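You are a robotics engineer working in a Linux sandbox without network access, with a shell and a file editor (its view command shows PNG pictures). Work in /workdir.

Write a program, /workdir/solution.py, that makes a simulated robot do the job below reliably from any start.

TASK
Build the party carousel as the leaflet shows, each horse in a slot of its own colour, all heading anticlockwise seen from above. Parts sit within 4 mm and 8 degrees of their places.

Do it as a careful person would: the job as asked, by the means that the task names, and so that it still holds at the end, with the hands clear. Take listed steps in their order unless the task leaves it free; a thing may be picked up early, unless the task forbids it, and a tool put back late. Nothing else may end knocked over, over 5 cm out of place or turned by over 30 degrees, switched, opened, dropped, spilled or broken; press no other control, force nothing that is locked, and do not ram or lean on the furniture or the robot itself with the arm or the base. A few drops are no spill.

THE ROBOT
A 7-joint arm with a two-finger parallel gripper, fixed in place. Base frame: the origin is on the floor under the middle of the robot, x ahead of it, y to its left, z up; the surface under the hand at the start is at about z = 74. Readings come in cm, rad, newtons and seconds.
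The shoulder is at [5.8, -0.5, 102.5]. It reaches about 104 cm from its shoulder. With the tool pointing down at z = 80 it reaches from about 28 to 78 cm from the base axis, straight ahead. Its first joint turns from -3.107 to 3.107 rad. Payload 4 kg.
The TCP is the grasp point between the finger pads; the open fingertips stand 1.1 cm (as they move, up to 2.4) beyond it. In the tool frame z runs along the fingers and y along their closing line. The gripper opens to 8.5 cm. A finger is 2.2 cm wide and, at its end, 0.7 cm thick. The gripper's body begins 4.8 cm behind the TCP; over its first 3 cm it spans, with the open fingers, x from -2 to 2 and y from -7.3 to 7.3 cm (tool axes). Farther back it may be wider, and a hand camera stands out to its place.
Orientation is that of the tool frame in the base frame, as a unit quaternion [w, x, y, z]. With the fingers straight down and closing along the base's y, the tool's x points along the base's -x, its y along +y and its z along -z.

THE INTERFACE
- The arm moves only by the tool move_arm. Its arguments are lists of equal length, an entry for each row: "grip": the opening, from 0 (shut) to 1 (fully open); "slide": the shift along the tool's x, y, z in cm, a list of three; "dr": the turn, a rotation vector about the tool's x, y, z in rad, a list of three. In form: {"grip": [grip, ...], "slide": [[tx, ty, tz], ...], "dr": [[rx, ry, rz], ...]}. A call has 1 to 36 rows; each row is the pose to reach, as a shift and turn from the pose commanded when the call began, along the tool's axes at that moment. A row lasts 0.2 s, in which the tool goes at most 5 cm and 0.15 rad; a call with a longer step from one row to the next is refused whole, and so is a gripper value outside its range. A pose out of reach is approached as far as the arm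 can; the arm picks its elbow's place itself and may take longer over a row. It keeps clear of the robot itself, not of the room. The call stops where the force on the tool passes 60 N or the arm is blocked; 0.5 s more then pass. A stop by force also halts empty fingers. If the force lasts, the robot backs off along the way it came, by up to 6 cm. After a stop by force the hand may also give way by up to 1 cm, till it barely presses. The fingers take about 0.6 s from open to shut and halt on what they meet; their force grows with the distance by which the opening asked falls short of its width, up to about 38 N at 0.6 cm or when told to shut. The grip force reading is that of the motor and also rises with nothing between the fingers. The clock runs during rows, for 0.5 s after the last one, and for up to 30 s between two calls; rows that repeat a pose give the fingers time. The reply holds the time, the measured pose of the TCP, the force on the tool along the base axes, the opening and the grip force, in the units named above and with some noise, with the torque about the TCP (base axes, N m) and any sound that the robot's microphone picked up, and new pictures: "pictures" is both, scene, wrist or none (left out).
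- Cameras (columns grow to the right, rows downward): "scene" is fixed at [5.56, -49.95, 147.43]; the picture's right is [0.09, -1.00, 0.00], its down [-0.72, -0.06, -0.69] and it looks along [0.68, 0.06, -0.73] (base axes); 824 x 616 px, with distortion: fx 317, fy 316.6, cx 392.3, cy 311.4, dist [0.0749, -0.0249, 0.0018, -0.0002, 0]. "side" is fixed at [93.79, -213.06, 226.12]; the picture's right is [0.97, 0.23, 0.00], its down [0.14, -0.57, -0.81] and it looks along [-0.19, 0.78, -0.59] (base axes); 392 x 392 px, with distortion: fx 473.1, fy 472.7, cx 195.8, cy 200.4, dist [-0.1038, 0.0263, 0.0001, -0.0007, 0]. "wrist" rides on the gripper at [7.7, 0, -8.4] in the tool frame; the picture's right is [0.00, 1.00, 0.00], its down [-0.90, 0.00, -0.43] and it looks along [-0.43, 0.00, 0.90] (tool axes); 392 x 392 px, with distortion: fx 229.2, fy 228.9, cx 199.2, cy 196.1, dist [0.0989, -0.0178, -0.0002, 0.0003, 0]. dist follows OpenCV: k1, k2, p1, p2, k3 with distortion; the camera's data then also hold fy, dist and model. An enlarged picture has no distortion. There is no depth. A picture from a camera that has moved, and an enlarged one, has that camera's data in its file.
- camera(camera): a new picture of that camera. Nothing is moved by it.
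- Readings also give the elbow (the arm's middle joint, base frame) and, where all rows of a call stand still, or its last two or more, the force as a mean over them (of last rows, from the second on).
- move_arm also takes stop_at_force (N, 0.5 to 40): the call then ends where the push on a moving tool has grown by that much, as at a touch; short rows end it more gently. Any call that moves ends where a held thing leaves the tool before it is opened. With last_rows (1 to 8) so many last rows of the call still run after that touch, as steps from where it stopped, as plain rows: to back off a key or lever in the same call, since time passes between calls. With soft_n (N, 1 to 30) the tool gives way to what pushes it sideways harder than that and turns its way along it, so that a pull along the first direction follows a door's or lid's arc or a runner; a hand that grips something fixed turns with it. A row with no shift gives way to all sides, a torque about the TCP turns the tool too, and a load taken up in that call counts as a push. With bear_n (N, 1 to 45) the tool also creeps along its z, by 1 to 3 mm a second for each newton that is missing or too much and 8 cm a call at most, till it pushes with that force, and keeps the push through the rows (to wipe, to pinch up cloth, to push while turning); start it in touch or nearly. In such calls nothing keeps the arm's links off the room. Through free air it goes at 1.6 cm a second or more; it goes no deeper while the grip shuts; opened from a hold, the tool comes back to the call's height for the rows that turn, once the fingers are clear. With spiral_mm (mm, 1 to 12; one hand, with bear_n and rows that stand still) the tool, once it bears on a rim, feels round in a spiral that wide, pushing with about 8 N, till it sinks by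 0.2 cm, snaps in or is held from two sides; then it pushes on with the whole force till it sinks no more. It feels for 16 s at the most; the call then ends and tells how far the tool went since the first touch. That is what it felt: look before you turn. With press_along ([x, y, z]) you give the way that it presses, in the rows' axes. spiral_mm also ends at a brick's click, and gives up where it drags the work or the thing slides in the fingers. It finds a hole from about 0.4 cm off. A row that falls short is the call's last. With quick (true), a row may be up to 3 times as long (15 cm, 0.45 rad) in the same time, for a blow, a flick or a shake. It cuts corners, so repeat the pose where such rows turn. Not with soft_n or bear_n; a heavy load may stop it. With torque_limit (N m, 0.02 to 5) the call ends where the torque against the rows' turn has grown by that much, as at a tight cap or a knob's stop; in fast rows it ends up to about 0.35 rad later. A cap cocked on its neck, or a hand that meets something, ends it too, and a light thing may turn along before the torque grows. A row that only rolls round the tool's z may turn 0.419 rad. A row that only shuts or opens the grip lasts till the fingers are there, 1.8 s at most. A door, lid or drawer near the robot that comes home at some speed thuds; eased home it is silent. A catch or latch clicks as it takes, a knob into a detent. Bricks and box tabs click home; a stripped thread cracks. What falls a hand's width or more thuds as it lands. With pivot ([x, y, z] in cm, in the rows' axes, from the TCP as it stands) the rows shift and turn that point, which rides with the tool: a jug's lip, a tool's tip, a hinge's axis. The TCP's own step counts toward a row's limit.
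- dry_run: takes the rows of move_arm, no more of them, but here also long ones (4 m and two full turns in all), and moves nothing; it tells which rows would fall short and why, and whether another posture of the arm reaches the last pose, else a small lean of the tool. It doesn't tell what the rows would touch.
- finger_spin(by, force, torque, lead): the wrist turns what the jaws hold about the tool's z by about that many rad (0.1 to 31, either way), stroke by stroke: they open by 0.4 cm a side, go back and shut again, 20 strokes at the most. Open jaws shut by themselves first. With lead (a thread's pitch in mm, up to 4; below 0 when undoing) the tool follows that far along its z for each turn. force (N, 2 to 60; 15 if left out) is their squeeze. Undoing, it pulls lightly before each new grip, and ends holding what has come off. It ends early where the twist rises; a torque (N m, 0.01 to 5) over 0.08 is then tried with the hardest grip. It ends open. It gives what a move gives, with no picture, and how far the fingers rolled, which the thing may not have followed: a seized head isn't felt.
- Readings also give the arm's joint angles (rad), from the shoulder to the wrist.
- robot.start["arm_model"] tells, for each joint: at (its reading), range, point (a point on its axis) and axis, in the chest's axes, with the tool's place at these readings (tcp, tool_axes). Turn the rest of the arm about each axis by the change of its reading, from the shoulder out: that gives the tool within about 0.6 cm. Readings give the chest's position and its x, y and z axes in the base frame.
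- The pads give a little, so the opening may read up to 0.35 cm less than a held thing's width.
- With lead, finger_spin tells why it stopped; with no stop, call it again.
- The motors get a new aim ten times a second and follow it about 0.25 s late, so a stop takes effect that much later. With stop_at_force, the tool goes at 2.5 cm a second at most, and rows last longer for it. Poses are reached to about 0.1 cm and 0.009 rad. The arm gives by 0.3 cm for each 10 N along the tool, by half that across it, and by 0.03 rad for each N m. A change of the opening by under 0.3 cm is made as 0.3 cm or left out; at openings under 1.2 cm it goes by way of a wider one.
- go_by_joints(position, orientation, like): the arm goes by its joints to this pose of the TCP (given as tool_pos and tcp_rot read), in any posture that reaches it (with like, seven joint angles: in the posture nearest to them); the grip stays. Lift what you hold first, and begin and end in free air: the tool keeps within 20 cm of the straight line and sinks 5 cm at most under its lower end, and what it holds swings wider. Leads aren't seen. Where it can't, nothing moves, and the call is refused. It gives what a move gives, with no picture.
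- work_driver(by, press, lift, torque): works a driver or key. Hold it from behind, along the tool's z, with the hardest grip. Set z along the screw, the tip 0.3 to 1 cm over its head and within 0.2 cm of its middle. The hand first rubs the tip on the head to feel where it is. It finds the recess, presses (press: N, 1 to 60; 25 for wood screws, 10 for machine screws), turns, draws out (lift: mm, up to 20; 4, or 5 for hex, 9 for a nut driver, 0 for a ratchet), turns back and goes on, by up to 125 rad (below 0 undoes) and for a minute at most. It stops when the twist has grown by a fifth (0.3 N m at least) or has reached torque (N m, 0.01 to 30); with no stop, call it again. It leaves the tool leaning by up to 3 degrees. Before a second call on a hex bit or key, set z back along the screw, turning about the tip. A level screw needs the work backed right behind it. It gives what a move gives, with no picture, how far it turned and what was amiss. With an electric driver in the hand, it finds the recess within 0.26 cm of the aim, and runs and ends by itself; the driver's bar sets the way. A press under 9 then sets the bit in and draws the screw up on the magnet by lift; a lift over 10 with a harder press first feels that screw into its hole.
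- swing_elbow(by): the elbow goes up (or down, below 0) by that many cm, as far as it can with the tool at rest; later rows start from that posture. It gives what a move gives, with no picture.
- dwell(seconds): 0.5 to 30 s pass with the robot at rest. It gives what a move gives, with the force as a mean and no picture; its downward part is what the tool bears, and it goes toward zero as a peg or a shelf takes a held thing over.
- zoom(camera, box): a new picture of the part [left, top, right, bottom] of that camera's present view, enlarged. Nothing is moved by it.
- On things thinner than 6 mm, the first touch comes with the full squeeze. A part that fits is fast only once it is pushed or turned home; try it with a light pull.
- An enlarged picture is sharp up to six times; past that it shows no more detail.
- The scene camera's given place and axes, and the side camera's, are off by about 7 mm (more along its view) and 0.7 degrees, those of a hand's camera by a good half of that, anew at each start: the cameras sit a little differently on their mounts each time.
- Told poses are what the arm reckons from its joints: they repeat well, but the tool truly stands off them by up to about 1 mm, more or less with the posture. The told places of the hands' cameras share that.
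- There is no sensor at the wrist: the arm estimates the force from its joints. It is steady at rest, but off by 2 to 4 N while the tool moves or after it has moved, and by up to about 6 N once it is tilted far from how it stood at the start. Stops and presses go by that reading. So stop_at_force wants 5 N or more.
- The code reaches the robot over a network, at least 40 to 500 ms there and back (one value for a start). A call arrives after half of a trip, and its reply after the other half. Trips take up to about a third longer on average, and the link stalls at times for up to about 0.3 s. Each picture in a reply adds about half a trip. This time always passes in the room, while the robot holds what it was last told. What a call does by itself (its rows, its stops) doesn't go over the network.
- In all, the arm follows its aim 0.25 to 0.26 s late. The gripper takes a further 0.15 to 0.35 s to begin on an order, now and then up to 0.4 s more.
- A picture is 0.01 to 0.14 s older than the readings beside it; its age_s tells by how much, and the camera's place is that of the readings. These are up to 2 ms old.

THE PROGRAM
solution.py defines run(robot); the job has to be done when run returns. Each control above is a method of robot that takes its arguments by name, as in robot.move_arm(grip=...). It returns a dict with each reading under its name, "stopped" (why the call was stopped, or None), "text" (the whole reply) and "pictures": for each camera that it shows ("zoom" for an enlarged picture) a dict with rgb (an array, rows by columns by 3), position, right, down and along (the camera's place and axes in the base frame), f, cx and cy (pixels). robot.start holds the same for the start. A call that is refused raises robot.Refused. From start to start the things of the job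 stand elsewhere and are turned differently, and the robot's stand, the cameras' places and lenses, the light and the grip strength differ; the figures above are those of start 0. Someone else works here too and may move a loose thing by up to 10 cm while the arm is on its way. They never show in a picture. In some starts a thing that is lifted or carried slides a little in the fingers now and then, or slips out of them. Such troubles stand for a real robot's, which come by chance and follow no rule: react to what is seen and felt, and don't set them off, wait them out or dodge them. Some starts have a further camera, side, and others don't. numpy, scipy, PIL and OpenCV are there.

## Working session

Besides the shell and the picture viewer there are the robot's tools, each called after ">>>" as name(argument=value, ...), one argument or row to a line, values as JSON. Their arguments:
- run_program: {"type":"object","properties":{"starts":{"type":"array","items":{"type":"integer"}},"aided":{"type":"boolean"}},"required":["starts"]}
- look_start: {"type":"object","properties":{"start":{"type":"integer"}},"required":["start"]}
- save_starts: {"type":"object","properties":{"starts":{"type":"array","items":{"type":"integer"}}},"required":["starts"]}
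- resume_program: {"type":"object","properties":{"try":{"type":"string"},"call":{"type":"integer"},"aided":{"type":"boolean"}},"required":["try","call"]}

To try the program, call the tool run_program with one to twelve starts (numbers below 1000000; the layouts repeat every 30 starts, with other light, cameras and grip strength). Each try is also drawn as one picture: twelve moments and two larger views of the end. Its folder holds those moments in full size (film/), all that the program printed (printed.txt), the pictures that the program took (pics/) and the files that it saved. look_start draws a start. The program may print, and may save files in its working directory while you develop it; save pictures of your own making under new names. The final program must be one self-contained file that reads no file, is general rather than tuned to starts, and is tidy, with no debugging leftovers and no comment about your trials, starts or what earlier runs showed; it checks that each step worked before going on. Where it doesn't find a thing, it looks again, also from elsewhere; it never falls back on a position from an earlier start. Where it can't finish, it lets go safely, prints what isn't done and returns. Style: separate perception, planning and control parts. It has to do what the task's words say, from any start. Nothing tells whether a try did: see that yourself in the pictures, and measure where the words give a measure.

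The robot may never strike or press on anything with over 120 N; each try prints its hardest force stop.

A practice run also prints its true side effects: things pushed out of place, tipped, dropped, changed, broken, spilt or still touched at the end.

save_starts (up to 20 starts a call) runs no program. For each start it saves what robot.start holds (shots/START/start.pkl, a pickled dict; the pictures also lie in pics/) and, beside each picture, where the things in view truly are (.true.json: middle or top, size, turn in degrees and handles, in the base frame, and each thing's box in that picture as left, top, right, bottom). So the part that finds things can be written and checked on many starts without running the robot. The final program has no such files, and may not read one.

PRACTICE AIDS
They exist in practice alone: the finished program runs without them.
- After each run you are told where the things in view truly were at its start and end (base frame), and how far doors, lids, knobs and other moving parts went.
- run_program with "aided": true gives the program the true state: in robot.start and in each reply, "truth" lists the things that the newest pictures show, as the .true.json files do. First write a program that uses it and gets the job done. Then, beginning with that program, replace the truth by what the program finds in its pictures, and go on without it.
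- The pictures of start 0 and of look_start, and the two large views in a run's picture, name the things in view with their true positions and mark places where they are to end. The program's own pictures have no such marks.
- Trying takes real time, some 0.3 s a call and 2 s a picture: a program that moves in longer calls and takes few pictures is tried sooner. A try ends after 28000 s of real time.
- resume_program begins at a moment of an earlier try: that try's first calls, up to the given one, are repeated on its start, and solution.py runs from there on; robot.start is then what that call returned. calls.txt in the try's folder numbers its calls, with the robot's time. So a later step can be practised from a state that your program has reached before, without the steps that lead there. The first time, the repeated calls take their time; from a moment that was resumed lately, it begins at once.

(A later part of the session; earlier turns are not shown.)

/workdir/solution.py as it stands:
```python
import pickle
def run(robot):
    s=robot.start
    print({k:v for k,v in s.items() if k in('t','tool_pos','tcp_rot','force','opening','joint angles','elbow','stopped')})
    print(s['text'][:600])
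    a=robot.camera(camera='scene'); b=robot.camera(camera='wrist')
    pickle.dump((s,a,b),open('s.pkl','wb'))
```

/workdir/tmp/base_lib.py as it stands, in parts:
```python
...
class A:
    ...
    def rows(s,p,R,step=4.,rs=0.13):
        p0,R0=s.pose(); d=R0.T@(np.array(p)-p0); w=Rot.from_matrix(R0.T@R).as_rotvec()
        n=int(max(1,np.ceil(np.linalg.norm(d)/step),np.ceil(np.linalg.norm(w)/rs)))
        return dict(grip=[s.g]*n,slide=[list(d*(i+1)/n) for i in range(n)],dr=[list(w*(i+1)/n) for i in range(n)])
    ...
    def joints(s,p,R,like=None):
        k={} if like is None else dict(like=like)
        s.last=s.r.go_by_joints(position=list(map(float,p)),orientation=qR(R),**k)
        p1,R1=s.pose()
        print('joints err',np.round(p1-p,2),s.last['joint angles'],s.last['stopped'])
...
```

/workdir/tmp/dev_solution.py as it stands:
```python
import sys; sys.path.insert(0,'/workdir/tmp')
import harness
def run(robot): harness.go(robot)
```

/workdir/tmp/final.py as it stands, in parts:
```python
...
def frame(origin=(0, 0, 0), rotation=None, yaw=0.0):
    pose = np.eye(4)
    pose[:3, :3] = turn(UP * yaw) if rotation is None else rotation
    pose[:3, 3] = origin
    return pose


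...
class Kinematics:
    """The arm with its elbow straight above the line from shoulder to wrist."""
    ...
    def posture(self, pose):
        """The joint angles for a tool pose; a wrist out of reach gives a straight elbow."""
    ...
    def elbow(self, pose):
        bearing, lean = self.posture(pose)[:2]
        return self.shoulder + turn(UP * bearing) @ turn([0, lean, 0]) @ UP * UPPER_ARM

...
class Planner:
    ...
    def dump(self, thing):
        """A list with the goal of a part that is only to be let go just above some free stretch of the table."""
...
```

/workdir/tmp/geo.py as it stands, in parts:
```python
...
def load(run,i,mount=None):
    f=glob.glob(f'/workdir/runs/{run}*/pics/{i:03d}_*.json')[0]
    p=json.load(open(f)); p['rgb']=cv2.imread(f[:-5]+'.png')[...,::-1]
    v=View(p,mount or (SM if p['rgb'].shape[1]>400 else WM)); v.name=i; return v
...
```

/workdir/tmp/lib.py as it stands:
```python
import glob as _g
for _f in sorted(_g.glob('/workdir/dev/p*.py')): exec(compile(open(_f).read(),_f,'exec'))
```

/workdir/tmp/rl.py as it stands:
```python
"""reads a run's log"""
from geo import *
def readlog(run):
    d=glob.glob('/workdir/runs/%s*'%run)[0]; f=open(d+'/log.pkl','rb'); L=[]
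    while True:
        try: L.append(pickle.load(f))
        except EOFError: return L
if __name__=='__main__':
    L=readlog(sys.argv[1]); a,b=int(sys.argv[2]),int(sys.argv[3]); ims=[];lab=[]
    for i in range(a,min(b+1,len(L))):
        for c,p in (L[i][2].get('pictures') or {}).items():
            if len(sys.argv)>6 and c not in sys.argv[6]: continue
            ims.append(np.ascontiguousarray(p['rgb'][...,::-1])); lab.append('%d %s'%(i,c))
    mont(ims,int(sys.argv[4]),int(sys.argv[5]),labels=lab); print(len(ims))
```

>>> resume_program(
  try="036_start382",
  call=359,
)

```text
start 382: the program ran to its end; ended at 592 s after 2 calls; force stops 0; side effects: none; picture: runs/038_start382/film.png
truly, at the start (base frame, cm): carousel base middle [54.9, 18.4, 75.8], turned -45.0 degrees; pink horse middle [34.1, 38.2, 79.6], turned -45.0 degrees; blue horse middle [23.2, 39.9, 79.6], turned -45.0 degrees; green horse middle [36.1, 27.3, 79.6], turned -45.0 degrees; pink horse middle [40.5, 31.8, 79.6], turned -45.0 degrees; blue horse middle [27.7, 44.5, 79.6], turned -45.0 degrees; green horse middle [29.6, 33.6, 79.6], turned -45.0 degrees; striped column middle [64.0, 35.8, 81.0], turned -58.0 degrees; carousel deck middle [72.0, -3.9, 74.9], turned -166.0 degrees; favour jar middle [35.2, 56.5, 76.1], turned -37.0 degrees; favour jar middle [38.7, 63.5, 76.1], turned -26.0 degrees; favour jar middle [16.4, 45.2, 76.1], turned -1.0 degrees; favour jar middle [43.8, 55.1, 76.1], turned 158.0 degrees; upper post middle [93.4, 13.9, 77.4], turned 38.0 degrees; striped canopy middle [48.8, 42.3, 76.2], turned -28.0 degrees; carousel flag middle [72.3, 29.7, 77.0], turned 14.0 degrees
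truly, at the end (base frame, cm): carousel base middle [54.9, 18.4, 75.8], turned -45.0 degrees; pink horse middle [60.0, 13.4, 80.4], turned 45.0 degrees; blue horse middle [47.8, 16.5, 80.4], turned -75.0 degrees; green horse middle [53.1, 11.2, 80.4], turned -15.0 degrees; blue horse middle [62.1, 20.3, 80.4], turned 105.0 degrees; striped column middle [54.9, 18.4, 82.8], turned -45.0 degrees; carousel deck middle [54.9, 18.4, 86.8], turned -135.0 degrees; favour jar middle [54.9, 12.0, 88.4], turned -80.0 degrees; favour jar middle [61.4, 18.4, 88.4], turned -71.0 degrees; favour jar middle [54.9, 24.7, 88.4], turned -45.0 degrees; favour jar middle [48.4, 18.4, 88.4], turned 173.0 degrees; upper post middle [20.2, -6.1, 6.4], turned 107.0 degrees; striped canopy middle [48.8, 42.3, 76.2], turned -28.0 degrees; carousel flag middle [72.3, 29.7, 77.0], turned 14.0 degrees; horse holder middle [31.9, 35.9, 75.2], turned -44.0 degrees
{'stopped': None, 't': 591.8, 'tool_pos': [48.11, 23.16, 108.97], 'tcp_rot': [0.284, 0.803, -0.159, 0.5], 'force': [-0.5, 0.5, 2.9], 'opening': 5.4, 'joint angles': [1.232, 1.899, 3.063, 1.682, 1.843, -1.913, -3.063], 'elbow': [21.01, 36.99, 88.9]}
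t: 591.8
tool_pos: [48.11, 23.16, 108.97]
tcp_rot: [0.284, 0.803, -0.159, 0.5]
force: [-0.5, 0.5, 2.9]
ft_torque: [0.24, 0.31, 0.06]
opening: 5.4
finger_force: 0.1
joint angles: [1.232, 1.899, 3.063, 1.682, 1.843, -1.913, -3.063]
elbow: [21.01, 36.99, 88.9]
joints allow a turn about the tool's z of: [0.0, -6.283]
chest position: [0.01, 0.01, 102.49]
chest axes: [[1.0, 0.0, 0.0], [0.0, 1.0, 0.0], [0.0, 0.0, 1.0]]
```

>>> resume_program(
  try="036_start382",
  call=353,
)

```text
start 382: the program ran to its end; ended at 579 s after 2 calls; force stops 0; side effects: carousel post is still touched; picture: runs/039_start382/film.png
truly, at the start (base frame, cm): carousel base middle [54.9, 18.4, 75.8], turned -45.0 degrees; pink horse middle [34.1, 38.2, 79.6], turned -45.0 degrees; blue horse middle [23.2, 39.9, 79.6], turned -45.0 degrees; green horse middle [36.1, 27.3, 79.6], turned -45.0 degrees; pink horse middle [40.5, 31.8, 79.6], turned -45.0 degrees; blue horse middle [27.7, 44.5, 79.6], turned -45.0 degrees; green horse middle [29.6, 33.6, 79.6], turned -45.0 degrees; striped column middle [64.0, 35.8, 81.0], turned -58.0 degrees; carousel deck middle [72.0, -3.9, 74.9], turned -166.0 degrees; favour jar middle [35.2, 56.5, 76.1], turned -37.0 degrees; favour jar middle [38.7, 63.5, 76.1], turned -26.0 degrees; favour jar middle [16.4, 45.2, 76.1], turned -1.0 degrees; favour jar middle [43.8, 55.1, 76.1], turned 158.0 degrees; upper post middle [93.4, 13.9, 77.4], turned 38.0 degrees; striped canopy middle [48.8, 42.3, 76.2], turned -28.0 degrees; carousel flag middle [72.3, 29.7, 77.0], turned 14.0 degrees
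truly, at the end (base frame, cm): carousel base middle [54.9, 18.4, 75.8], turned -45.0 degrees; pink horse middle [60.0, 13.4, 80.4], turned 45.0 degrees; blue horse middle [47.8, 16.5, 80.4], turned -75.0 degrees; green horse middle [53.1, 11.2, 80.4], turned -15.0 degrees; pink horse middle [49.7, 23.6, 80.4], turned -135.0 degrees; blue horse middle [62.1, 20.3, 80.4], turned 105.0 degrees; striped column middle [54.9, 18.4, 82.8], turned -45.0 degrees; carousel deck middle [54.9, 18.4, 86.8], turned -135.0 degrees; favour jar middle [54.9, 12.0, 88.4], turned -80.0 degrees; favour jar middle [61.4, 18.4, 88.4], turned -71.0 degrees; favour jar middle [54.9, 24.7, 88.4], turned -45.0 degrees; favour jar middle [48.6, 18.3, 88.4], turned 175.0 degrees; upper post middle [40.4, -7.3, 106.9], turned -179.0 degrees; striped canopy middle [48.8, 42.3, 76.2], turned -28.0 degrees; carousel flag middle [72.3, 29.7, 77.0], turned 14.0 degrees
{'stopped': None, 't': 578.7, 'tool_pos': [40.41, -5.05, 107.87], 'tcp_rot': [0.101, 0.703, 0.696, -0.103], 'force': [1.4, -0.3, 1.1], 'opening': 3.55, 'joint angles': [1.3, 0.36, 1.62, 1.723, 3.056, -1.351, -1.258], 'elbow': [11.31, 14.59, 141.6]}
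t: 578.7
tool_pos: [40.41, -5.05, 107.87]
tcp_rot: [0.101, 0.703, 0.696, -0.103]
force: [1.4, -0.3, 1.1]
ft_torque: [-0.06, 0.39, -0.01]
opening: 3.55
finger_force: 35.0
joint angles: [1.3, 0.36, 1.62, 1.723, 3.056, -1.351, -1.258]
elbow: [11.31, 14.59, 141.6]
joints allow a turn about the tool's z of: [2.793, -4.189]
chest position: [0.01, 0.01, 102.49]
chest axes: [[1.0, 0.0, 0.0], [0.0, 1.0, 0.0], [0.0, 0.0, 1.0]]
```

>>> resume_program(
  try="036_start382",
  call=352,
)

```text
start 382: the program ran to its end; ended at 572 s after 2 calls; force stops 0; side effects: carousel post is still touched; picture: runs/040_start382/film.png
truly, at the start (base frame, cm): carousel base middle [54.9, 18.4, 75.8], turned -45.0 degrees; pink horse middle [34.1, 38.2, 79.6], turned -45.0 degrees; blue horse middle [23.2, 39.9, 79.6], turned -45.0 degrees; green horse middle [36.1, 27.3, 79.6], turned -45.0 degrees; pink horse middle [40.5, 31.8, 79.6], turned -45.0 degrees; blue horse middle [27.7, 44.5, 79.6], turned -45.0 degrees; green horse middle [29.6, 33.6, 79.6], turned -45.0 degrees; striped column middle [64.0, 35.8, 81.0], turned -58.0 degrees; carousel deck middle [72.0, -3.9, 74.9], turned -166.0 degrees; favour jar middle [35.2, 56.5, 76.1], turned -37.0 degrees; favour jar middle [38.7, 63.5, 76.1], turned -26.0 degrees; favour jar middle [16.4, 45.2, 76.1], turned -1.0 degrees; favour jar middle [43.8, 55.1, 76.1], turned 158.0 degrees; upper post middle [93.4, 13.9, 77.4], turned 38.0 degrees; striped canopy middle [48.8, 42.3, 76.2], turned -28.0 degrees; carousel flag middle [72.3, 29.7, 77.0], turned 14.0 degrees
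truly, at the end (base frame, cm): carousel base middle [54.9, 18.4, 75.8], turned -45.0 degrees; pink horse middle [60.0, 13.4, 80.4], turned 45.0 degrees; blue horse middle [47.8, 16.5, 80.4], turned -75.0 degrees; green horse middle [53.1, 11.2, 80.4], turned -15.0 degrees; pink horse middle [49.7, 23.6, 80.4], turned -135.0 degrees; blue horse middle [62.1, 20.3, 80.4], turned 105.0 degrees; striped column middle [54.9, 18.4, 82.8], turned -45.0 degrees; carousel deck middle [54.9, 18.4, 86.8], turned -135.0 degrees; favour jar middle [54.9, 12.0, 88.4], turned -80.0 degrees; favour jar middle [61.4, 18.4, 88.4], turned -71.0 degrees; favour jar middle [54.9, 24.7, 88.4], turned -45.0 degrees; favour jar middle [48.6, 18.3, 88.4], turned 175.0 degrees; upper post middle [70.5, 0.7, 77.8], turned 89.0 degrees; striped canopy middle [48.8, 42.3, 76.2], turned -28.0 degrees; carousel flag middle [72.3, 29.7, 77.0], turned 14.0 degrees; column holder middle [78.8, 16.6, 75.1], turned -45.0 degrees
{'stopped': None, 't': 571.9, 'tool_pos': [72.43, 0.74, 79.36], 'tcp_rot': [-0.001, 1.0, 0.0, 0.001], 'force': [1.0, 0.8, 2.2], 'opening': 3.55, 'joint angles': [0.244, 1.14, 0.67, 0.887, 2.508, -1.278, -2.857], 'elbow': [43.41, 8.59, 119.7]}
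t: 571.9
tool_pos: [72.43, 0.74, 79.36]
tcp_rot: [-0.001, 1.0, 0.0, 0.001]
force: [1.0, 0.8, 2.2]
mean force: [0.91, 0.97, 2.18]
ft_torque: [-0.01, 0.43, -0.08]
opening: 3.55
finger_force: 34.8
joint angles: [0.244, 1.14, 0.67, 0.887, 2.508, -1.278, -2.857]
elbow: [43.41, 8.59, 119.7]
joints allow a turn about the tool's z of: [0.175, -6.109]
chest position: [0.01, 0.01, 102.49]
chest axes: [[1.0, 0.0, 0.0], [0.0, 1.0, 0.0], [0.0, 0.0, 1.0]]
```

```bash
cd /workdir && cp solution.py tmp/probe.py && cp tmp/fallback_036.py solution.py && wc -l solution.py tmp/probe.py && cat tmp/replay.py | head -50
```

```text
  2360 solution.py
     7 tmp/probe.py
  2367 total
"""replays a log with the code as it is; dumps the state before each measure"""
from rl import *
import lib,copy,os
KN={k.name:k for k in STOCK}
class End(BaseException): pass
class Replay:
    class Refused(Exception): pass
    def __init__(s,L): s.L=L; s.start=L[0][2]; s.n=0
    def __getattr__(s,name):
        def call(**kw):
            s.n+=1
            if s.n>=len(s.L) or s.L[s.n][0]!=name: raise End('%d %s'%(s.n,name))
            return s.L[s.n][2]
        return call
def snap(B):
    W=B.tabletop; ix=lambda t:None if t is None or t not in W.things else W.things.index(t)
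    return dict(things=[(t.kind.name,t.pose.copy(),ix(t.support)) for t in W.things],edge=W.edge.points[W.edge.vertices],held=ix(B.held),
      grasp=B.grasp and (B.grasp.tool.copy(),tuple(B.grasp.hold),B.grasp.opening),origin=B.origin,aim=B.arm.aim.copy(),grip=B.arm.grip,n=B.arm.robot.n,
      mounts={k:(m.twist.copy(),m.white) for k,m in B.cameras.mounts.items()})
def restore(L,S):
    R=Replay(L); B=Builder(R); R.n=S['n']; W=B.tabletop
    W.things=[Thing(KN[n],p) for n,p,_ in S['things']]
    for t,(_,_,i) in zip(W.things,S['things']): t.support=None if i is None else W.things[i]
    W.edge=ConvexHull(S['edge']); B.held=None if S['held'] is None else W.things[S['held']]
    if S['grasp']: B.grasp=Grasp(S['grasp'][0],Hold(*S['grasp'][1]),S['grasp'][2],0)
    B.origin=S['origin']; B.arm.aim=S['aim']; B.arm.grip=S['grip']; B.arm.reading=[l[2] for l in L[:R.n+1] if 'tool_pos' in l[2]][-1]
    for k,(t,w) in S['mounts'].items(): B.cameras.mounts[k].twist[:]=t; B.cameras.mounts[k].white=w
    return B
if __name__=='__main__':
  lib.NOTE=lambda *a:0; lib.print=lambda *a:0; m0=Builder.measure; t0=Builder.take
  for run in sys.argv[1:]:
    L=readlog(run); D=[]
    def measure(s,support,slack,*a):
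        D.append(dict(snap(s),what='measure',support=None if support is None else s.tabletop.things.index(support),slack=slack)); return m0(s,support,slack,*a)
    Builder.measure=measure
    try: lib.run(Replay(L))
    except (End,Setback) as e: print(run,'ended',e)
    pickle.dump(D,open('/workdir/tmp/states_%s.pkl'%run,'wb')); print(run,len(D),flush=True)
```

```bash
cd /workdir && cat tmp/rl.py && ls runs/*/log.pkl | wc -l && du -sh runs && df -h /workdir | tail -1 && cat > tmp/joints.py <<'E'
"""joint readings of all logged runs"""
import pickle,glob,os,numpy as np
out=pickle.load(open('/workdir/tmp/joints.pkl','rb')) if os.path.exists('/workdir/tmp/joints.pkl') else {}
for f in sorted(glob.glob('/workdir/runs/*/log.pkl')):
    run=f.split('/')[-2]
    if run in out: continue
    R=[]; n=-1
    with open(f,'rb') as h:
        while True:
            try: name,kw,r=pickle.load(h)
            except Exception: break
            n+=1
            if 'joint angles' in r and name not in('camera','zoom'):
                R.append((n,name,kw,{k:v for k,v in r.items() if k not in('pictures','truth')}))
    out[run]=R
pickle.dump(out,open('/workdir/tmp/joints.pkl','wb'))
print(len(out))
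E
OMP_NUM_THREADS=1 python3 tmp/joints.py
```

```text
"""reads a run's log"""
from geo import *
def readlog(run):
    d=glob.glob('/workdir/runs/%s*'%run)[0]; f=open(d+'/log.pkl','rb'); L=[]
    while True:
        try: L.append(pickle.load(f))
        except EOFError: return L
if __name__=='__main__':
    L=readlog(sys.argv[1]); a,b=int(sys.argv[2]),int(sys.argv[3]); ims=[];lab=[]
    for i in range(a,min(b+1,len(L))):
        for c,p in (L[i][2].get('pictures') or {}).items():
            if len(sys.argv)>6 and c not in sys.argv[6]: continue
            ims.append(np.ascontiguousarray(p['rgb'][...,::-1])); lab.append('%d %s'%(i,c))
    mont(ims,int(sys.argv[4]),int(sys.argv[5]),labels=lab); print(len(ims))
95
23G	runs
/dev/vda        252G   26G   56G  32% /
95
```

```bash
cd /workdir && cat > tmp/j2.py <<'E'
import sys; sys.path.insert(0,'/workdir/tmp')
from lib import *
import pickle
np.set_printoptions(precision=2,suppress=True,linewidth=200)
J=pickle.load(open('/workdir/tmp/joints.pkl','rb'))
tot=0; dev=[]; flips=0
for run,R in J.items():
    if int(run[:3])<16 or len(R)<20: continue
    try: K=Kinematics(R[0][3])
    except Exception: continue
    tot+=1; prev=None; seen=False; shorts=0
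    for n,name,kw,r in R[3:]:
        q=np.array(r['joint angles']); P=frame(r['tool_pos'],Rotation.from_quat(np.roll(r['tcp_rot'],-1)).as_matrix()); m=K.posture(P)
        de=np.linalg.norm(K.elbow(P)-r['elbow']); dev.append((de,K.elbow(P)[2]-r['elbow'][2],abs(q[2]),q[5]))
        if prev is not None and (q[5]<0)!=(prev[0][5]<0):
            print(run,n,name,len(kw.get('grip',[])),'t',r['t'],'\n   from',prev[0],'model',prev[1],'\n   to  ',q,'model',m); flips+=1
        if 'out of reach' in r['text']: print(run,n,'SHORT',q,[l for l in r['text'].split('\n') if 'out of reach' in l][0][45:160])
        prev=(q,m)
dev=np.array(dev); print(tot,'runs',len(dev),'moves; flips',flips); print('elbow dist pct',np.percentile(dev[:,0],[50,90,99,99.9,100]),'drop',np.percentile(dev[:,1],[50,90,99,99.9,100]),'j3',np.percentile(dev[:,2],[50,90,99,99.9,100]),'j6 low',np.percentile(dev[:,3],[0,0.1,1,10]))
E
OMP_NUM_THREADS=1 python3 tmp/j2.py | cut -c1-220 | tail -60
```

```text
026_start145 346 SHORT [ 0.62  1.19  0.12  0.83  0.78  0.9  -1.55] n: row 1
026_start145 355 SHORT [-0.32  0.27 -0.46  1.85 -0.62  0.73  1.35] n: row 1
026_start147 119 SHORT [ 0.28  0.73  0.03  1.28 -0.03  1.14  2.13] n: row 1
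026_start147 169 SHORT [ 0.6   0.76  0.22  1.23 -0.16  1.17 -2.19] n: row 1
026_start147 392 SHORT [-0.21  0.85 -0.06  1.78 -1.68  0.41 -0.53] n: row 1
026_start147 443 SHORT [ 1.24  0.99  0.32  1.72  1.26  1.43 -2.64] n: row 1
026_start149 167 SHORT [-0.09  0.48  0.42  1.78 -0.23  0.93 -2.07] n: row 1
028_start1 132 SHORT [ 0.9   0.82 -0.08  1.    0.07  1.32  2.13] n: row 1
028_start1 142 SHORT [ 0.31  0.5   0.26  1.72 -0.15  0.94 -0.55] n: row 1
028_start1 155 SHORT [ 0.7   0.6  -0.39  1.49  0.24  1.1   1.96] n: row 1
028_start1 303 SHORT [ 0.79  0.34  0.7   1.79 -0.24  1.1  -1.01] n: row 1
028_start1 342 SHORT [-0.24  0.89  0.23  1.11 -0.19  1.15 -1.13] n: row 1
028_start1 381 SHORT [ 1.07  0.86  0.06  1.83  1.05  1.76 -2.73] n: row 1
028_start12 124 SHORT [-0.07  0.72 -0.37  1.35  0.27  1.12  2.06] n: row 1
028_start12 187 SHORT [-0.03  0.99  0.14  0.91 -0.13  1.24 -1.93] n: row 1
028_start12 315 SHORT [ 0.28  0.41 -0.26  1.69  0.58  0.96  1.7 ] n: row 1
028_start12 356 SHORT [ 0.19  1.04  0.09  1.18  0.96  0.44 -1.43] n: row 1
028_start17 182 SHORT [-0.75  0.79  0.35  1.39 -0.29  1.01 -2.12] n: row 1
028_start17 317 SHORT [-0.07  0.61 -0.28  1.67  0.21  0.89  1.27] n: row 1
028_start22 117 SHORT [ 0.11  0.73 -0.23  1.3   0.17  1.13  2.  ] n: row 1
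028_start22 134 SHORT [ 0.94  0.57 -0.28  1.52  0.17  1.08  2.67] n: row 1
028_start22 144 SHORT [ 0.51  0.81  0.34  1.15 -0.25  1.22  0.08] n: row 1
028_start22 169 SHORT [ 0.67  0.75  0.38  1.27 -0.27  1.17 -2.1 ] n: row 1
028_start25 159 SHORT [ 0.42  1.11 -0.34  0.71  0.31  1.35  2.13] n: row 1
028_start25 179 SHORT [ 0.63  0.93 -0.16  1.39 -0.65  0.98  2.04] n: row 1
028_start25 188 SHORT [1.08 1.08 0.35 1.01 0.42 1.63 0.9 ] n: row 1
028_start25 507 SHORT [ 0.61  0.52 -0.22  1.59  0.13  1.04  0.01] n: row 1
028_start8 49 SHORT [ 0.28  0.46 -0.07  1.68  0.03  1.    2.78] n: row 1
028_start8 58 SHORT [ 0.17  0.67  0.42  1.44 -0.29  1.09  0.35] n: row 1
028_start8 80 SHORT [ 0.36  0.6   0.48  1.59 -0.31  1.03 -1.83] n: row 1
034_start10 49 SHORT [ 0.42  1.13 -0.23  0.65  0.11  1.29  0.83] n: row 1
034_start10 74 SHORT [ 0.82  0.48 -0.16  1.66  0.09  1.01 -0.22] n: row 1
034_start10 164 SHORT [ 1.13  0.61 -0.28  1.45  0.18  1.11  2.5 ] n: row 1
034_start10 174 SHORT [ 0.65  0.71  0.4   1.36 -0.28  1.13 -0.14] n: row 1
034_start10 196 SHORT [ 0.8   0.69  0.42  1.38 -0.29  1.12 -2.36] n: row 1
034_start10 351 SHORT [ 0.68  0.97 -0.32  1.05  0.28  1.4   2.12] n: row 1
034_start2 129 SHORT [ 0.89  0.71 -0.09  1.22  0.07  1.21  2.16] n: row 1
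034_start2 139 SHORT [ 0.31  0.49  0.26  1.74 -0.15  0.93 -0.52] n: row 1
034_start2 156 SHORT [ 0.71  0.5  -0.34  1.65  0.19  1.02  2.03] n: row 1
034_start21 70 SHORT [ 1.38  1.12 -0.28  0.67  0.16  1.47  2.38] n: row 1
034_start21 240 SHORT [ 1.28  0.54 -0.12  1.55  0.07  1.06 -0.62] n: row 1
034_start23 405 SHORT [ 1.03  0.76  0.19  1.34 -0.15  1.06 -2.34] n: row 1
034_start24 56 SHORT [-0.14  0.5  -0.28  1.97 -0.62  0.67  1.85] n: row 1
034_start24 178 SHORT [ 0.62  0.64  0.41  1.48 -0.28  1.07  0.01] n: row 1
034_start24 202 SHORT [ 0.73  0.6   0.35  1.54 -0.23  1.04 -2.27] n: row 1
034_start26 55 SHORT [-0.29  0.9  -0.25  1.19 -0.05  1.04  2.47] n: row 1
034_start26 144 SHORT [-0.68  0.91  0.13  1.29 -0.12  0.96 -1.52] n: row 1
034_start26 161 SHORT [-1.18  0.98 -0.21  1.16 -0.36  1.18  2.  ] n: row 1
034_start26 340 SHORT [ 0.27  0.97  0.19  0.99 -0.17  1.2  -2.4 ] n: row 1
034_start26 389 SHORT [ 0.97  1.03  0.2   1.74  1.23  0.96 -2.66] n: row 1
034_start26 549 SHORT [ 0.15  1.13 -0.08  0.73 -0.09  1.69  2.27] n: row 1
034_start26 558 SHORT [1.28 0.65 0.29 2.22 1.4  1.02 0.34] n: row 1
034_start26 652 SHORT [-0.24  0.89 -0.29  1.19  0.25  1.09  0.2 ] n: row 1
034_start4 125 SHORT [ 0.24  0.68 -0.33  1.41  0.23  1.09  1.73] n: row 1
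034_start4 142 SHORT [ 1.21  0.66 -0.16  1.34  0.11  1.16  2.52] n: row 1
034_start4 152 SHORT [ 0.62  0.76  0.18  1.22 -0.13  1.17 -0.18] n: row 1
034_start4 174 SHORT [ 0.8   0.73  0.27  1.28 -0.2   1.15 -2.36] n: row 1
034_start4 324 SHORT [ 0.73  0.73 -0.23  1.5   0.19  0.94  1.85] n: row 1
63 runs 14397 moves; flips 4
elbow dist pct [ 3.22  7.92 17.66 31.15 46.96] drop [ 0.22  1.35  5.73 15.05 25.99] j3 [0.26 0.63 1.28 2.11 2.58] j6 low [-0.26  0.13  0.49  0.78]
```

```bash
cd /workdir && sed -i "s/if 'out of reach' in r\['text'\]:/if 'out of reach' in r['text'] and name=='move_arm':/" tmp/j2.py && OMP_NUM_THREADS=1 python3 tmp/j2.py | cut -c1-220 | tail -40
cat > tmp/j3.py <<'E'
import sys; sys.path.insert(0,'/workdir/tmp')
from lib import *
import pickle
np.set_printoptions(precision=2,suppress=True,linewidth=200)
J=pickle.load(open('/workdir/tmp/joints.pkl','rb')); rows=[]
for run,R in J.items():
    if int(run[:3])<16 or len(R)<20: continue
    K=Kinematics(R[0][3])
    for n,name,kw,r in R[3:]:
        q=np.array(r['joint angles']); P=frame(r['tool_pos'],Rotation.from_quat(np.roll(r['tcp_rot'],-1)).as_matrix())
        rows.append((np.linalg.norm(K.elbow(P)-r['elbow']),run,n,name,len(kw.get('grip',[])),q,K.posture(P)))
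rows.sort(key=lambda x:-x[0]); seen=set()
for x in rows:
    if (x[1],x[2]//25) in seen: continue
    seen.add((x[1],x[2]//25)); print('%.0f'%x[0],*x[1:])
    if len(seen)>15: break
E
OMP_NUM_THREADS=1 python3 tmp/j3.py; python3 -c "
import pickle; J=pickle.load(open('/workdir/tmp/joints.pkl','rb')); print(J['034_start2'][0][3]['arm_model']['range'])
print([r[3]['text'][-420:] for r in J['034_start2'] if r[1]=='swing_elbow'][0])"
```

```text
023_start111 105 move_arm 27 t 289.0 
   from [-0.17  0.95  0.47  0.86 -0.38  1.4  -1.44] model [-0.34  0.93  0.    0.85  0.    1.36 -1.62] 
   to   [-0.6   0.7  -0.34  2.05  0.08 -0.2   0.3 ] model [-0.36  0.66  0.    2.06 -2.38  0.29  2.67]
023_start111 113 move_arm 36 t 306.6 
   from [-0.51  0.82 -0.28  1.92  0.06 -0.2   0.3 ] model [-0.32  0.79  0.    1.93 -2.46  0.28  2.71] 
   to   [ 0.94  0.67 -0.56  1.49  0.99  1.8   0.7 ] model [1.27 0.6  0.   1.5  0.78 1.59 0.87]
025_start126 157 move_arm 27 t 364.2 
   from [ 0.29  1.2  -0.12  0.72 -0.04  1.59  2.76] model [ 0.33  1.19  0.    0.72 -0.14  1.6   2.8 ] 
   to   [ 1.13  1.31  1.28  2.28  0.45 -0.02  1.15] model [0.32 0.81 0.   2.25 1.69 1.17 0.09]
025_start126 167 move_arm 8 t 380.6 
   from [ 1.02  1.19  1.11  2.27 -1.07 -0.1   2.68] model [0.29 0.83 0.   2.24 1.72 1.06 0.08] 
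   to   [ 1.31  1.32  1.41  2.29 -0.96  0.25  2.56] model [0.47 0.73 0.   2.27 1.49 1.08 0.16]
025_start127 388 SHORT [ 0.46  0.84  0.22  0.61 -0.05  2.05  0.25] n: row 11 (row 11: joint 6 at its end (1 is at the shoulder); short by 1.2 cm and 0.0 rad)
025_start128 235 SHORT [0.03 0.83 0.25 0.56 0.08 2.05 0.76] n: row 12 (row 12: joint 6 at its end (1 is at the shoulder); short by 0.5 cm and 0.0 rad)
025_start129 476 SHORT [ 0.17  0.88  0.4   0.81  0.04  2.06 -2.52] n: row 9 (row 9: joint 6 at its end (1 is at the shoulder); short by 0.5 cm and 0.0 rad)
63 runs 14397 moves; flips 4
elbow dist pct [ 3.22  7.92 17.66 31.15 46.96] drop [ 0.22  1.35  5.73 15.05 25.99] j3 [0.26 0.63 1.28 2.11 2.58] j6 low [-0.26  0.13  0.49  0.78]
47 028_start17 543 move_arm 18 [-0.83  1.19 -2.14  2.37  0.9   1.65  0.99] [ 0.06 -0.01  0.    2.4  -0.    0.75  2.61]
43 028_start17 473 move_arm 16 [-2.39 -0.97 -0.79  2.12 -0.64  1.77 -0.9 ] [-0.29 -0.18  0.    2.14 -0.    1.18 -2.33]
42 028_start17 563 move_arm 18 [-0.93  1.07 -2.05  2.37  0.89  1.5   1.13] [ 0.06 -0.01  0.    2.39 -0.    0.76  2.62]
39 025_start126 170 move_arm 25 [ 0.72  1.06  1.98  2.11 -0.94  1.62  1.52] [-0.25  0.2   0.    2.09 -0.    0.86  0.26]
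33 028_start17 477 move_arm 11 [-2.4  -0.78 -1.14  2.04 -0.69  1.51 -0.38] [-0.37  0.    0.    2.07  0.    1.08 -1.45]
32 023_start110 445 move_arm 5 [ 1.19  0.95  1.88  1.67 -0.91  1.75 -1.57] [ 0.32  0.28  0.    1.64  0.    1.21 -2.55]
32 028_start1 300 move_arm 13 [ 0.64  1.17  1.54  1.78  0.25  0.97 -1.59] [-0.12  0.62  0.    1.75  1.16  1.71 -2.44]
32 034_start23 521 move_arm 14 [ 0.58  1.   -1.77  1.57  0.99  1.74  1.76] [ 1.34  0.32  0.    1.59 -0.    1.23  2.69]
32 034_start23 1484 move_arm 16 [ 1.2   0.93  1.86  1.67 -0.9   1.74 -1.47] [ 0.33  0.28  0.    1.64 -0.    1.21 -2.43]
32 023_start112 393 move_arm 14 [ 1.08  0.93  1.86  1.67 -0.9   1.74 -1.47] [ 0.22  0.29  0.    1.64 -0.    1.21 -2.43]
31 023_start112 373 move_arm 13 [ 1.08  0.92  1.84  1.66 -0.89  1.73 -1.48] [ 0.22  0.29  0.    1.63 -0.    1.22 -2.43]
31 028_start12 312 move_arm 10 [-0.51  1.11 -1.41  1.82 -0.4   0.56  1.44] [ 0.22  0.57  0.    1.85 -1.42  1.41  2.15]
30 034_start23 565 move_arm 16 [ 0.96  0.92 -1.56  1.9   0.95  1.37  1.12] [1.82 0.32 0.   1.93 0.   0.89 2.1 ]
30 034_start23 1504 move_arm 16 [ 1.36  0.83  1.89  1.67 -0.79  1.74 -1.5 ] [ 0.42  0.21  0.    1.64  0.    1.29 -2.43]
29 023_start111 526 move_arm 14 [ 0.72  0.98 -1.69  1.46  0.99  1.73  1.85] [ 1.42  0.39  0.    1.49 -0.    1.27  2.7 ]
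29 023_start112 333 move_arm 13 [ 1.11  0.86  1.78  1.67 -0.84  1.66 -1.54] [ 0.22  0.29  0.    1.64  0.    1.21 -2.43]
[[-3.05433, 3.05433], [-2.19911, 2.19911], [-3.05433, 3.05433], [0.03491, 2.53073], [-3.05433, 3.05433], [-2.04204, 2.04204], [-3.05433, 3.05433]]
t: 221.8
tool_pos: [39.79, 45.93, 92.33]
tcp_rot: [0.003, 0.002, 1.0, 0.002]
force: [-0.1, -2.2, 2.1]
ft_torque: [0.44, -0.16, 0.0]
opening: 2.48
finger_force: 0.0
joint angles: [0.888, 0.714, -0.091, 1.218, 0.066, 1.206, 2.159]
elbow: [23.81, 21.0, 134.29]
out of reach, approached as far as the arm can: row 1
chest position: [0.01, -0.01, 102.48]
chest axes: [[1.0, 0.0, 0.0], [0.0, 1.0, 0.0], [0.0, 0.0, 1.0]]
```

```bash
cd /workdir && cp tmp/dev_solution.py solution.py && cat > tmp/j4.py <<'E'
import sys; sys.path.insert(0,'/workdir/tmp')
from lib import *
import pickle
np.set_printoptions(precision=2,suppress=True,linewidth=200)
J=pickle.load(open('/workdir/tmp/joints.pkl','rb')); A=[];S=[]
for run,R in J.items():
    if int(run[:3])<16 or len(R)<20: continue
    K=Kinematics(R[0][3])
    for n,name,kw,r in R[3:]:
        q=np.array(r['joint angles']); P=frame(r['tool_pos'],Rotation.from_quat(np.roll(r['tcp_rot'],-1)).as_matrix()); m=K.posture(P)
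        sag=K.elbow(P)[2]-r['elbow'][2]; row=(sag,np.abs(q-m)[4:].max(),q[5],np.abs(q-m)[:3].max())
        if name=='swing_elbow': S.append(row)
        elif sag<1.5: A.append(row)
        if (name=='swing_elbow' or sag<1.5) and (row[1]>1.0 or row[3]>1.5 or (name=='swing_elbow' and sag>1.5)) and n%3==0: print(run,n,name,'%.1f'%sag,q,m)
for X in (A,S): X=np.array(X); print(len(X),np.percentile(X,[50,99,99.9,100],axis=0))
E
OMP_NUM_THREADS=1 python3 tmp/j4.py | tail -32
```

```text
023_start111 105 move_arm 0.8 [-0.6   0.7  -0.34  2.05  0.08 -0.2   0.3 ] [-0.36  0.66  0.    2.06 -2.38  0.29  2.67]
023_start111 108 move_arm 0.8 [-0.56  0.76 -0.31  2.01  0.08 -0.22  0.3 ] [-0.34  0.73  0.    2.02 -2.44  0.3   2.72]
023_start111 111 move_arm 0.8 [-0.51  0.86 -0.27  1.93  0.06 -0.25  0.3 ] [-0.32  0.84  0.    1.93 -2.55  0.31  2.81]
023_start114 105 swing_elbow 3.3 [ 0.3   1.38 -0.61  0.98 -0.68  1.32  2.13] [ 0.53  1.29  0.    0.99 -1.21  1.58  2.32]
028_start17 483 move_arm 0.1 [-2.11 -0.02 -2.06  2.37 -0.04  0.76  2.75] [ 0.06 -0.01  0.    2.39 -0.    0.75  2.62]
028_start17 489 move_arm 0.9 [-2.34 -0.23 -2.16  1.81 -0.21  1.21  0.82] [ 0.06  0.14  0.    1.83 -0.    1.17  0.52]
028_start17 501 move_arm 0.6 [-2.41 -0.24 -2.4   2.16 -0.22  0.82  1.52] [ 0.18  0.18  0.    2.18 -0.    0.78  1.19]
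028_start17 507 move_arm 0.1 [-2.42  0.13 -2.58  2.09  0.08  1.17  1.97] [ 0.18 -0.13  0.    2.1   0.    1.17  1.99]
028_start17 513 move_arm 0.6 [-2.4   0.26 -2.26  2.12  0.21  1.2  -2.58] [-0.3  -0.18  0.    2.14 -0.    1.18 -2.33]
028_start17 519 move_arm 1.0 [-2.61 -0.28 -2.25  1.83 -0.23  1.15  0.22] [-0.12  0.19  0.    1.85  0.    1.1  -0.11]
028_start17 531 move_arm 1.1 [-2.52 -0.24 -1.97  1.85 -0.24  1.21 -0.41] [-0.28  0.11  0.    1.87 -0.    1.17 -0.74]
13009 [[0.18 0.15 1.06 0.23]
 [1.4  0.51 1.9  0.75]
 [1.49 0.66 1.95 2.24]
 [1.5  2.61 2.06 2.65]]
169 [[ 0.32  0.18  1.08  0.27]
 [ 1.72  0.54  1.76  0.74]
 [10.33  2.71  1.81  1.03]
 [11.76  3.14  1.82  1.07]]
```

>>> run_program(
  starts=[382],
)

```text
start 382: the program ran to its end; ended at 784 s after 463 calls; force stops 0; side effects: none; picture: runs/041_start382/film.png
truly, at the start (base frame, cm): carousel base middle [54.9, 18.4, 75.8], turned -45.0 degrees; pink horse middle [34.1, 38.2, 79.6], turned -45.0 degrees; blue horse middle [23.2, 39.9, 79.6], turned -45.0 degrees; green horse middle [36.1, 27.3, 79.6], turned -45.0 degrees; pink horse middle [40.5, 31.8, 79.6], turned -45.0 degrees; blue horse middle [27.7, 44.5, 79.6], turned -45.0 degrees; green horse middle [29.6, 33.6, 79.6], turned -45.0 degrees; striped column middle [64.0, 35.8, 81.0], turned -58.0 degrees; carousel deck middle [72.0, -3.9, 74.9], turned -166.0 degrees; favour jar middle [35.2, 56.5, 76.1], turned -37.0 degrees; favour jar middle [38.7, 63.5, 76.1], turned -26.0 degrees; favour jar middle [16.4, 45.2, 76.1], turned -1.0 degrees; favour jar middle [43.8, 55.1, 76.1], turned 158.0 degrees; upper post middle [93.4, 13.9, 77.4], turned 38.0 degrees; striped canopy middle [48.8, 42.3, 76.2],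 turned -28.0 degrees; carousel flag middle [72.3, 29.7, 77.0], turned 14.0 degrees
truly, at the end (base frame, cm): carousel base middle [54.9, 18.4, 75.8], turned -45.0 degrees; pink horse middle [60.2, 13.2, 80.4], turned 45.0 degrees; blue horse middle [47.8, 16.4, 80.4], turned -75.0 degrees; green horse middle [53.0, 11.3, 80.4], turned -15.0 degrees; pink horse middle [49.7, 23.6, 80.4], turned -135.0 degrees; blue horse middle [62.1, 20.3, 80.4], turned 105.0 degrees; striped column middle [54.9, 18.4, 82.8], turned -44.0 degrees; carousel deck middle [54.9, 18.4, 86.8], turned -134.0 degrees; favour jar middle [54.9, 11.9, 88.4], turned -81.0 degrees; favour jar middle [61.3, 18.4, 88.4], turned -86.0 degrees; favour jar middle [54.8, 24.7, 88.4], turned -105.0 degrees; favour jar middle [48.4, 18.2, 88.4], turned 128.0 degrees; upper post middle [54.9, 18.4, 91.2], turned 136.0 degrees; striped canopy middle [54.8, 18.4, 94.2], turned -45.0 degrees; carousel flag middle [55.5, 17.8, 98.2], turned -44.0 degrees
Setback: the green horse slipped out of the fingers.
Setback: the green horse first had to be put where it can be taken.
Setback: the green horse first had to be put where it can be taken.
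Setback: the jar slipped out of the fingers.
The carousel is built.
```

```bash
cd /workdir && cat > solution.py <<'E'
def run(robot):
    s=robot.start
    print({k:v for k,v in s.items() if k in('t','tool_pos','tcp_rot','opening','joint angles','elbow','stopped')})
E
```

```text
(no output)
```

>>> resume_program(
  try="036_start382",
  call=320,
)

```text
start 382: the program ran to its end; ended at 526 s after 0 calls; force stops 0; side effects: none; picture: runs/042_start382/film.png
truly, at the start (base frame, cm): carousel base middle [54.9, 18.4, 75.8], turned -45.0 degrees; pink horse middle [34.1, 38.2, 79.6], turned -45.0 degrees; blue horse middle [23.2, 39.9, 79.6], turned -45.0 degrees; green horse middle [36.1, 27.3, 79.6], turned -45.0 degrees; pink horse middle [40.5, 31.8, 79.6], turned -45.0 degrees; blue horse middle [27.7, 44.5, 79.6], turned -45.0 degrees; green horse middle [29.6, 33.6, 79.6], turned -45.0 degrees; striped column middle [64.0, 35.8, 81.0], turned -58.0 degrees; carousel deck middle [72.0, -3.9, 74.9], turned -166.0 degrees; favour jar middle [35.2, 56.5, 76.1], turned -37.0 degrees; favour jar middle [38.7, 63.5, 76.1], turned -26.0 degrees; favour jar middle [16.4, 45.2, 76.1], turned -1.0 degrees; favour jar middle [43.8, 55.1, 76.1], turned 158.0 degrees; upper post middle [93.4, 13.9, 77.4], turned 38.0 degrees; striped canopy middle [48.8, 42.3, 76.2], turned -28.0 degrees; carousel flag middle [72.3, 29.7, 77.0], turned 14.0 degrees
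truly, at the end (base frame, cm): carousel base middle [54.9, 18.4, 75.8], turned -45.0 degrees; pink horse middle [60.0, 13.4, 80.4], turned 45.0 degrees; blue horse middle [47.8, 16.5, 80.4], turned -75.0 degrees; green horse middle [53.1, 11.2, 80.4], turned -15.0 degrees; pink horse middle [49.7, 23.6, 80.4], turned -135.0 degrees; blue horse middle [62.1, 20.3, 80.4], turned 105.0 degrees; striped column middle [54.9, 18.4, 82.8], turned -45.0 degrees; carousel deck middle [54.9, 18.4, 86.8], turned -135.0 degrees; favour jar middle [54.9, 12.0, 88.4], turned -80.0 degrees; favour jar middle [61.4, 18.4, 88.4], turned -71.0 degrees; favour jar middle [54.9, 24.7, 88.4], turned -45.0 degrees; favour jar middle [48.6, 18.3, 88.4], turned 175.0 degrees; upper post middle [99.3, 6.9, 75.8], turned 49.0 degrees; striped canopy middle [48.8, 42.3, 76.2], turned -28.0 degrees; carousel flag middle [72.3, 29.7, 77.0], turned 14.0 degrees; column holder middle [78.8, 16.6, 75.1], turned -45.0 degrees
{'stopped': None, 't': 526.5, 'tool_pos': [92.7, 8.7, 82.44], 'tcp_rot': [-0.058, 0.84, -0.385, 0.378], 'opening': 4.73, 'joint angles': [0.311, 1.192, 0.264, 0.845, 0.351, 0.457, -1.422], 'elbow': [43.51, 11.39, 117.9]}
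```

>>> resume_program(
  try="036_start382",
  call=327,
)

```text
start 382: the program ran to its end; ended at 536 s after 0 calls; force stops 0; side effects: carousel post is still touched; picture: runs/043_start382/film.png
truly, at the start (base frame, cm): carousel base middle [54.9, 18.4, 75.8], turned -45.0 degrees; pink horse middle [34.1, 38.2, 79.6], turned -45.0 degrees; blue horse middle [23.2, 39.9, 79.6], turned -45.0 degrees; green horse middle [36.1, 27.3, 79.6], turned -45.0 degrees; pink horse middle [40.5, 31.8, 79.6], turned -45.0 degrees; blue horse middle [27.7, 44.5, 79.6], turned -45.0 degrees; green horse middle [29.6, 33.6, 79.6], turned -45.0 degrees; striped column middle [64.0, 35.8, 81.0], turned -58.0 degrees; carousel deck middle [72.0, -3.9, 74.9], turned -166.0 degrees; favour jar middle [35.2, 56.5, 76.1], turned -37.0 degrees; favour jar middle [38.7, 63.5, 76.1], turned -26.0 degrees; favour jar middle [16.4, 45.2, 76.1], turned -1.0 degrees; favour jar middle [43.8, 55.1, 76.1], turned 158.0 degrees; upper post middle [93.4, 13.9, 77.4], turned 38.0 degrees; striped canopy middle [48.8, 42.3, 76.2], turned -28.0 degrees; carousel flag middle [72.3, 29.7, 77.0], turned 14.0 degrees
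truly, at the end (base frame, cm): carousel base middle [54.9, 18.4, 75.8], turned -45.0 degrees; pink horse middle [60.0, 13.4, 80.4], turned 45.0 degrees; blue horse middle [47.8, 16.5, 80.4], turned -75.0 degrees; green horse middle [53.1, 11.2, 80.4], turned -15.0 degrees; blue horse middle [62.1, 20.3, 80.4], turned 105.0 degrees; striped column middle [54.9, 18.4, 82.8], turned -45.0 degrees; carousel deck middle [54.9, 18.4, 86.8], turned -135.0 degrees; favour jar middle [54.9, 12.0, 88.4], turned -80.0 degrees; favour jar middle [61.4, 18.4, 88.4], turned -71.0 degrees; favour jar middle [54.9, 24.7, 88.4], turned -45.0 degrees; favour jar middle [48.6, 18.3, 88.4], turned 175.0 degrees; upper post middle [99.3, 6.9, 77.8], turned 49.0 degrees; striped canopy middle [48.8, 42.3, 76.2], turned -28.0 degrees; carousel flag middle [72.3, 29.7, 77.0], turned 14.0 degrees; column holder middle [78.8, 16.6, 75.1], turned -45.0 degrees
{'stopped': None, 't': 536.1, 'tool_pos': [97.87, 7.17, 79.5], 'tcp_rot': [-0.058, 0.84, -0.385, 0.378], 'opening': 3.55, 'joint angles': [0.215, 1.41, 0.188, 0.41, 0.304, 0.646, -1.293], 'elbow': [46.71, 8.39, 109.1]}
```

```bash
cd /workdir && cp tmp/fallback_036.py solution.py; grep -n "lift_elbow\|\.travel(\|settle_posture\|\.route(" dev/*.py; sed -n 1,30p dev/p9_job.py
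```

```text
dev/p7_control.py:62:        self.travel([[self.aim, pose]], step)
dev/p7_control.py:78:    def lift_elbow(self):
dev/p7_control.py:90:    def settle_posture(self, pose):
dev/p8_scout.py:27:        legs = Planner(self.kinematics, self.tabletop).route(self.arm.aim, pose, self.arm.grip, floor=TABLE_TOP + 19)
dev/p8_scout.py:30:        self.arm.travel(legs)
dev/p8_scout.py:51:                self.arm.settle_posture(self.lookout(turn(UP * bearing) @ [42, 0, 0], 0.6))
dev/p8_scout.py:55:        self.arm.settle_posture(self.lookout(base.middle, 0.6))
dev/p8_scout.py:64:            self.arm.travel([self.kinematics.sweep(self.arm.aim, self.lookout(centre, roll))])
dev/p9_job.py:67:            self.arm.lift_elbow()
dev/p9_job.py:145:        legs = self.planner(self.held).route(self.arm.aim, pose @ self.grasp.tool, self.grasp.hold.width, load)
dev/p9_job.py:149:            self.arm.travel(legs, 3.0)
dev/p9_job.py:209:            self.arm.lift_elbow()


# =============================================================================
# The job: taking parts and seating them
# =============================================================================

GOES = 12    # attempts at one step

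# Where to try a part that meets the rim of its seat: shifts along x and y, and a turn.
FEELERS = [(0, 0, 0), (0, 0, 0), (0.13, 0, 0.05), (-0.13, 0, -0.05), (0, 0.13, 0.1), (0, -0.13, -0.1)]

# By how much a part may have swung between the pads.
SWINGS = [-0.48, -0.32, -0.16, -0.08, 0.08, 0.16, 0.32, 0.48]


def centred(hold, grasp):
    """A part's pose in the tool frame once the pads have drawn it into line with the planned grasp."""
    planned = inverse(grasp.tool)
    swing = turn_vector(hold[:3, :3] @ planned[:3, :3].T)[1]
    pinch = np.array([0, 0, fingertip(grasp.hold.width) - 0.8])
    shift = (apply(hold @ grasp.tool, pinch) - pinch) * [1, 0, 1]
    return nudged(planned, np.array([*shift, 0, swing, 0]), pinch)


def overlap(grasp):
    """How far a part could slide along its axis before its hold leaves the pads."""
    tips = apply(grasp.tool, oblong(1.1, 0, fingertip(grasp.hold.width)))
    return min(grasp.hold.high - tips[:, 2].min() - 0.1, 2.3)
```

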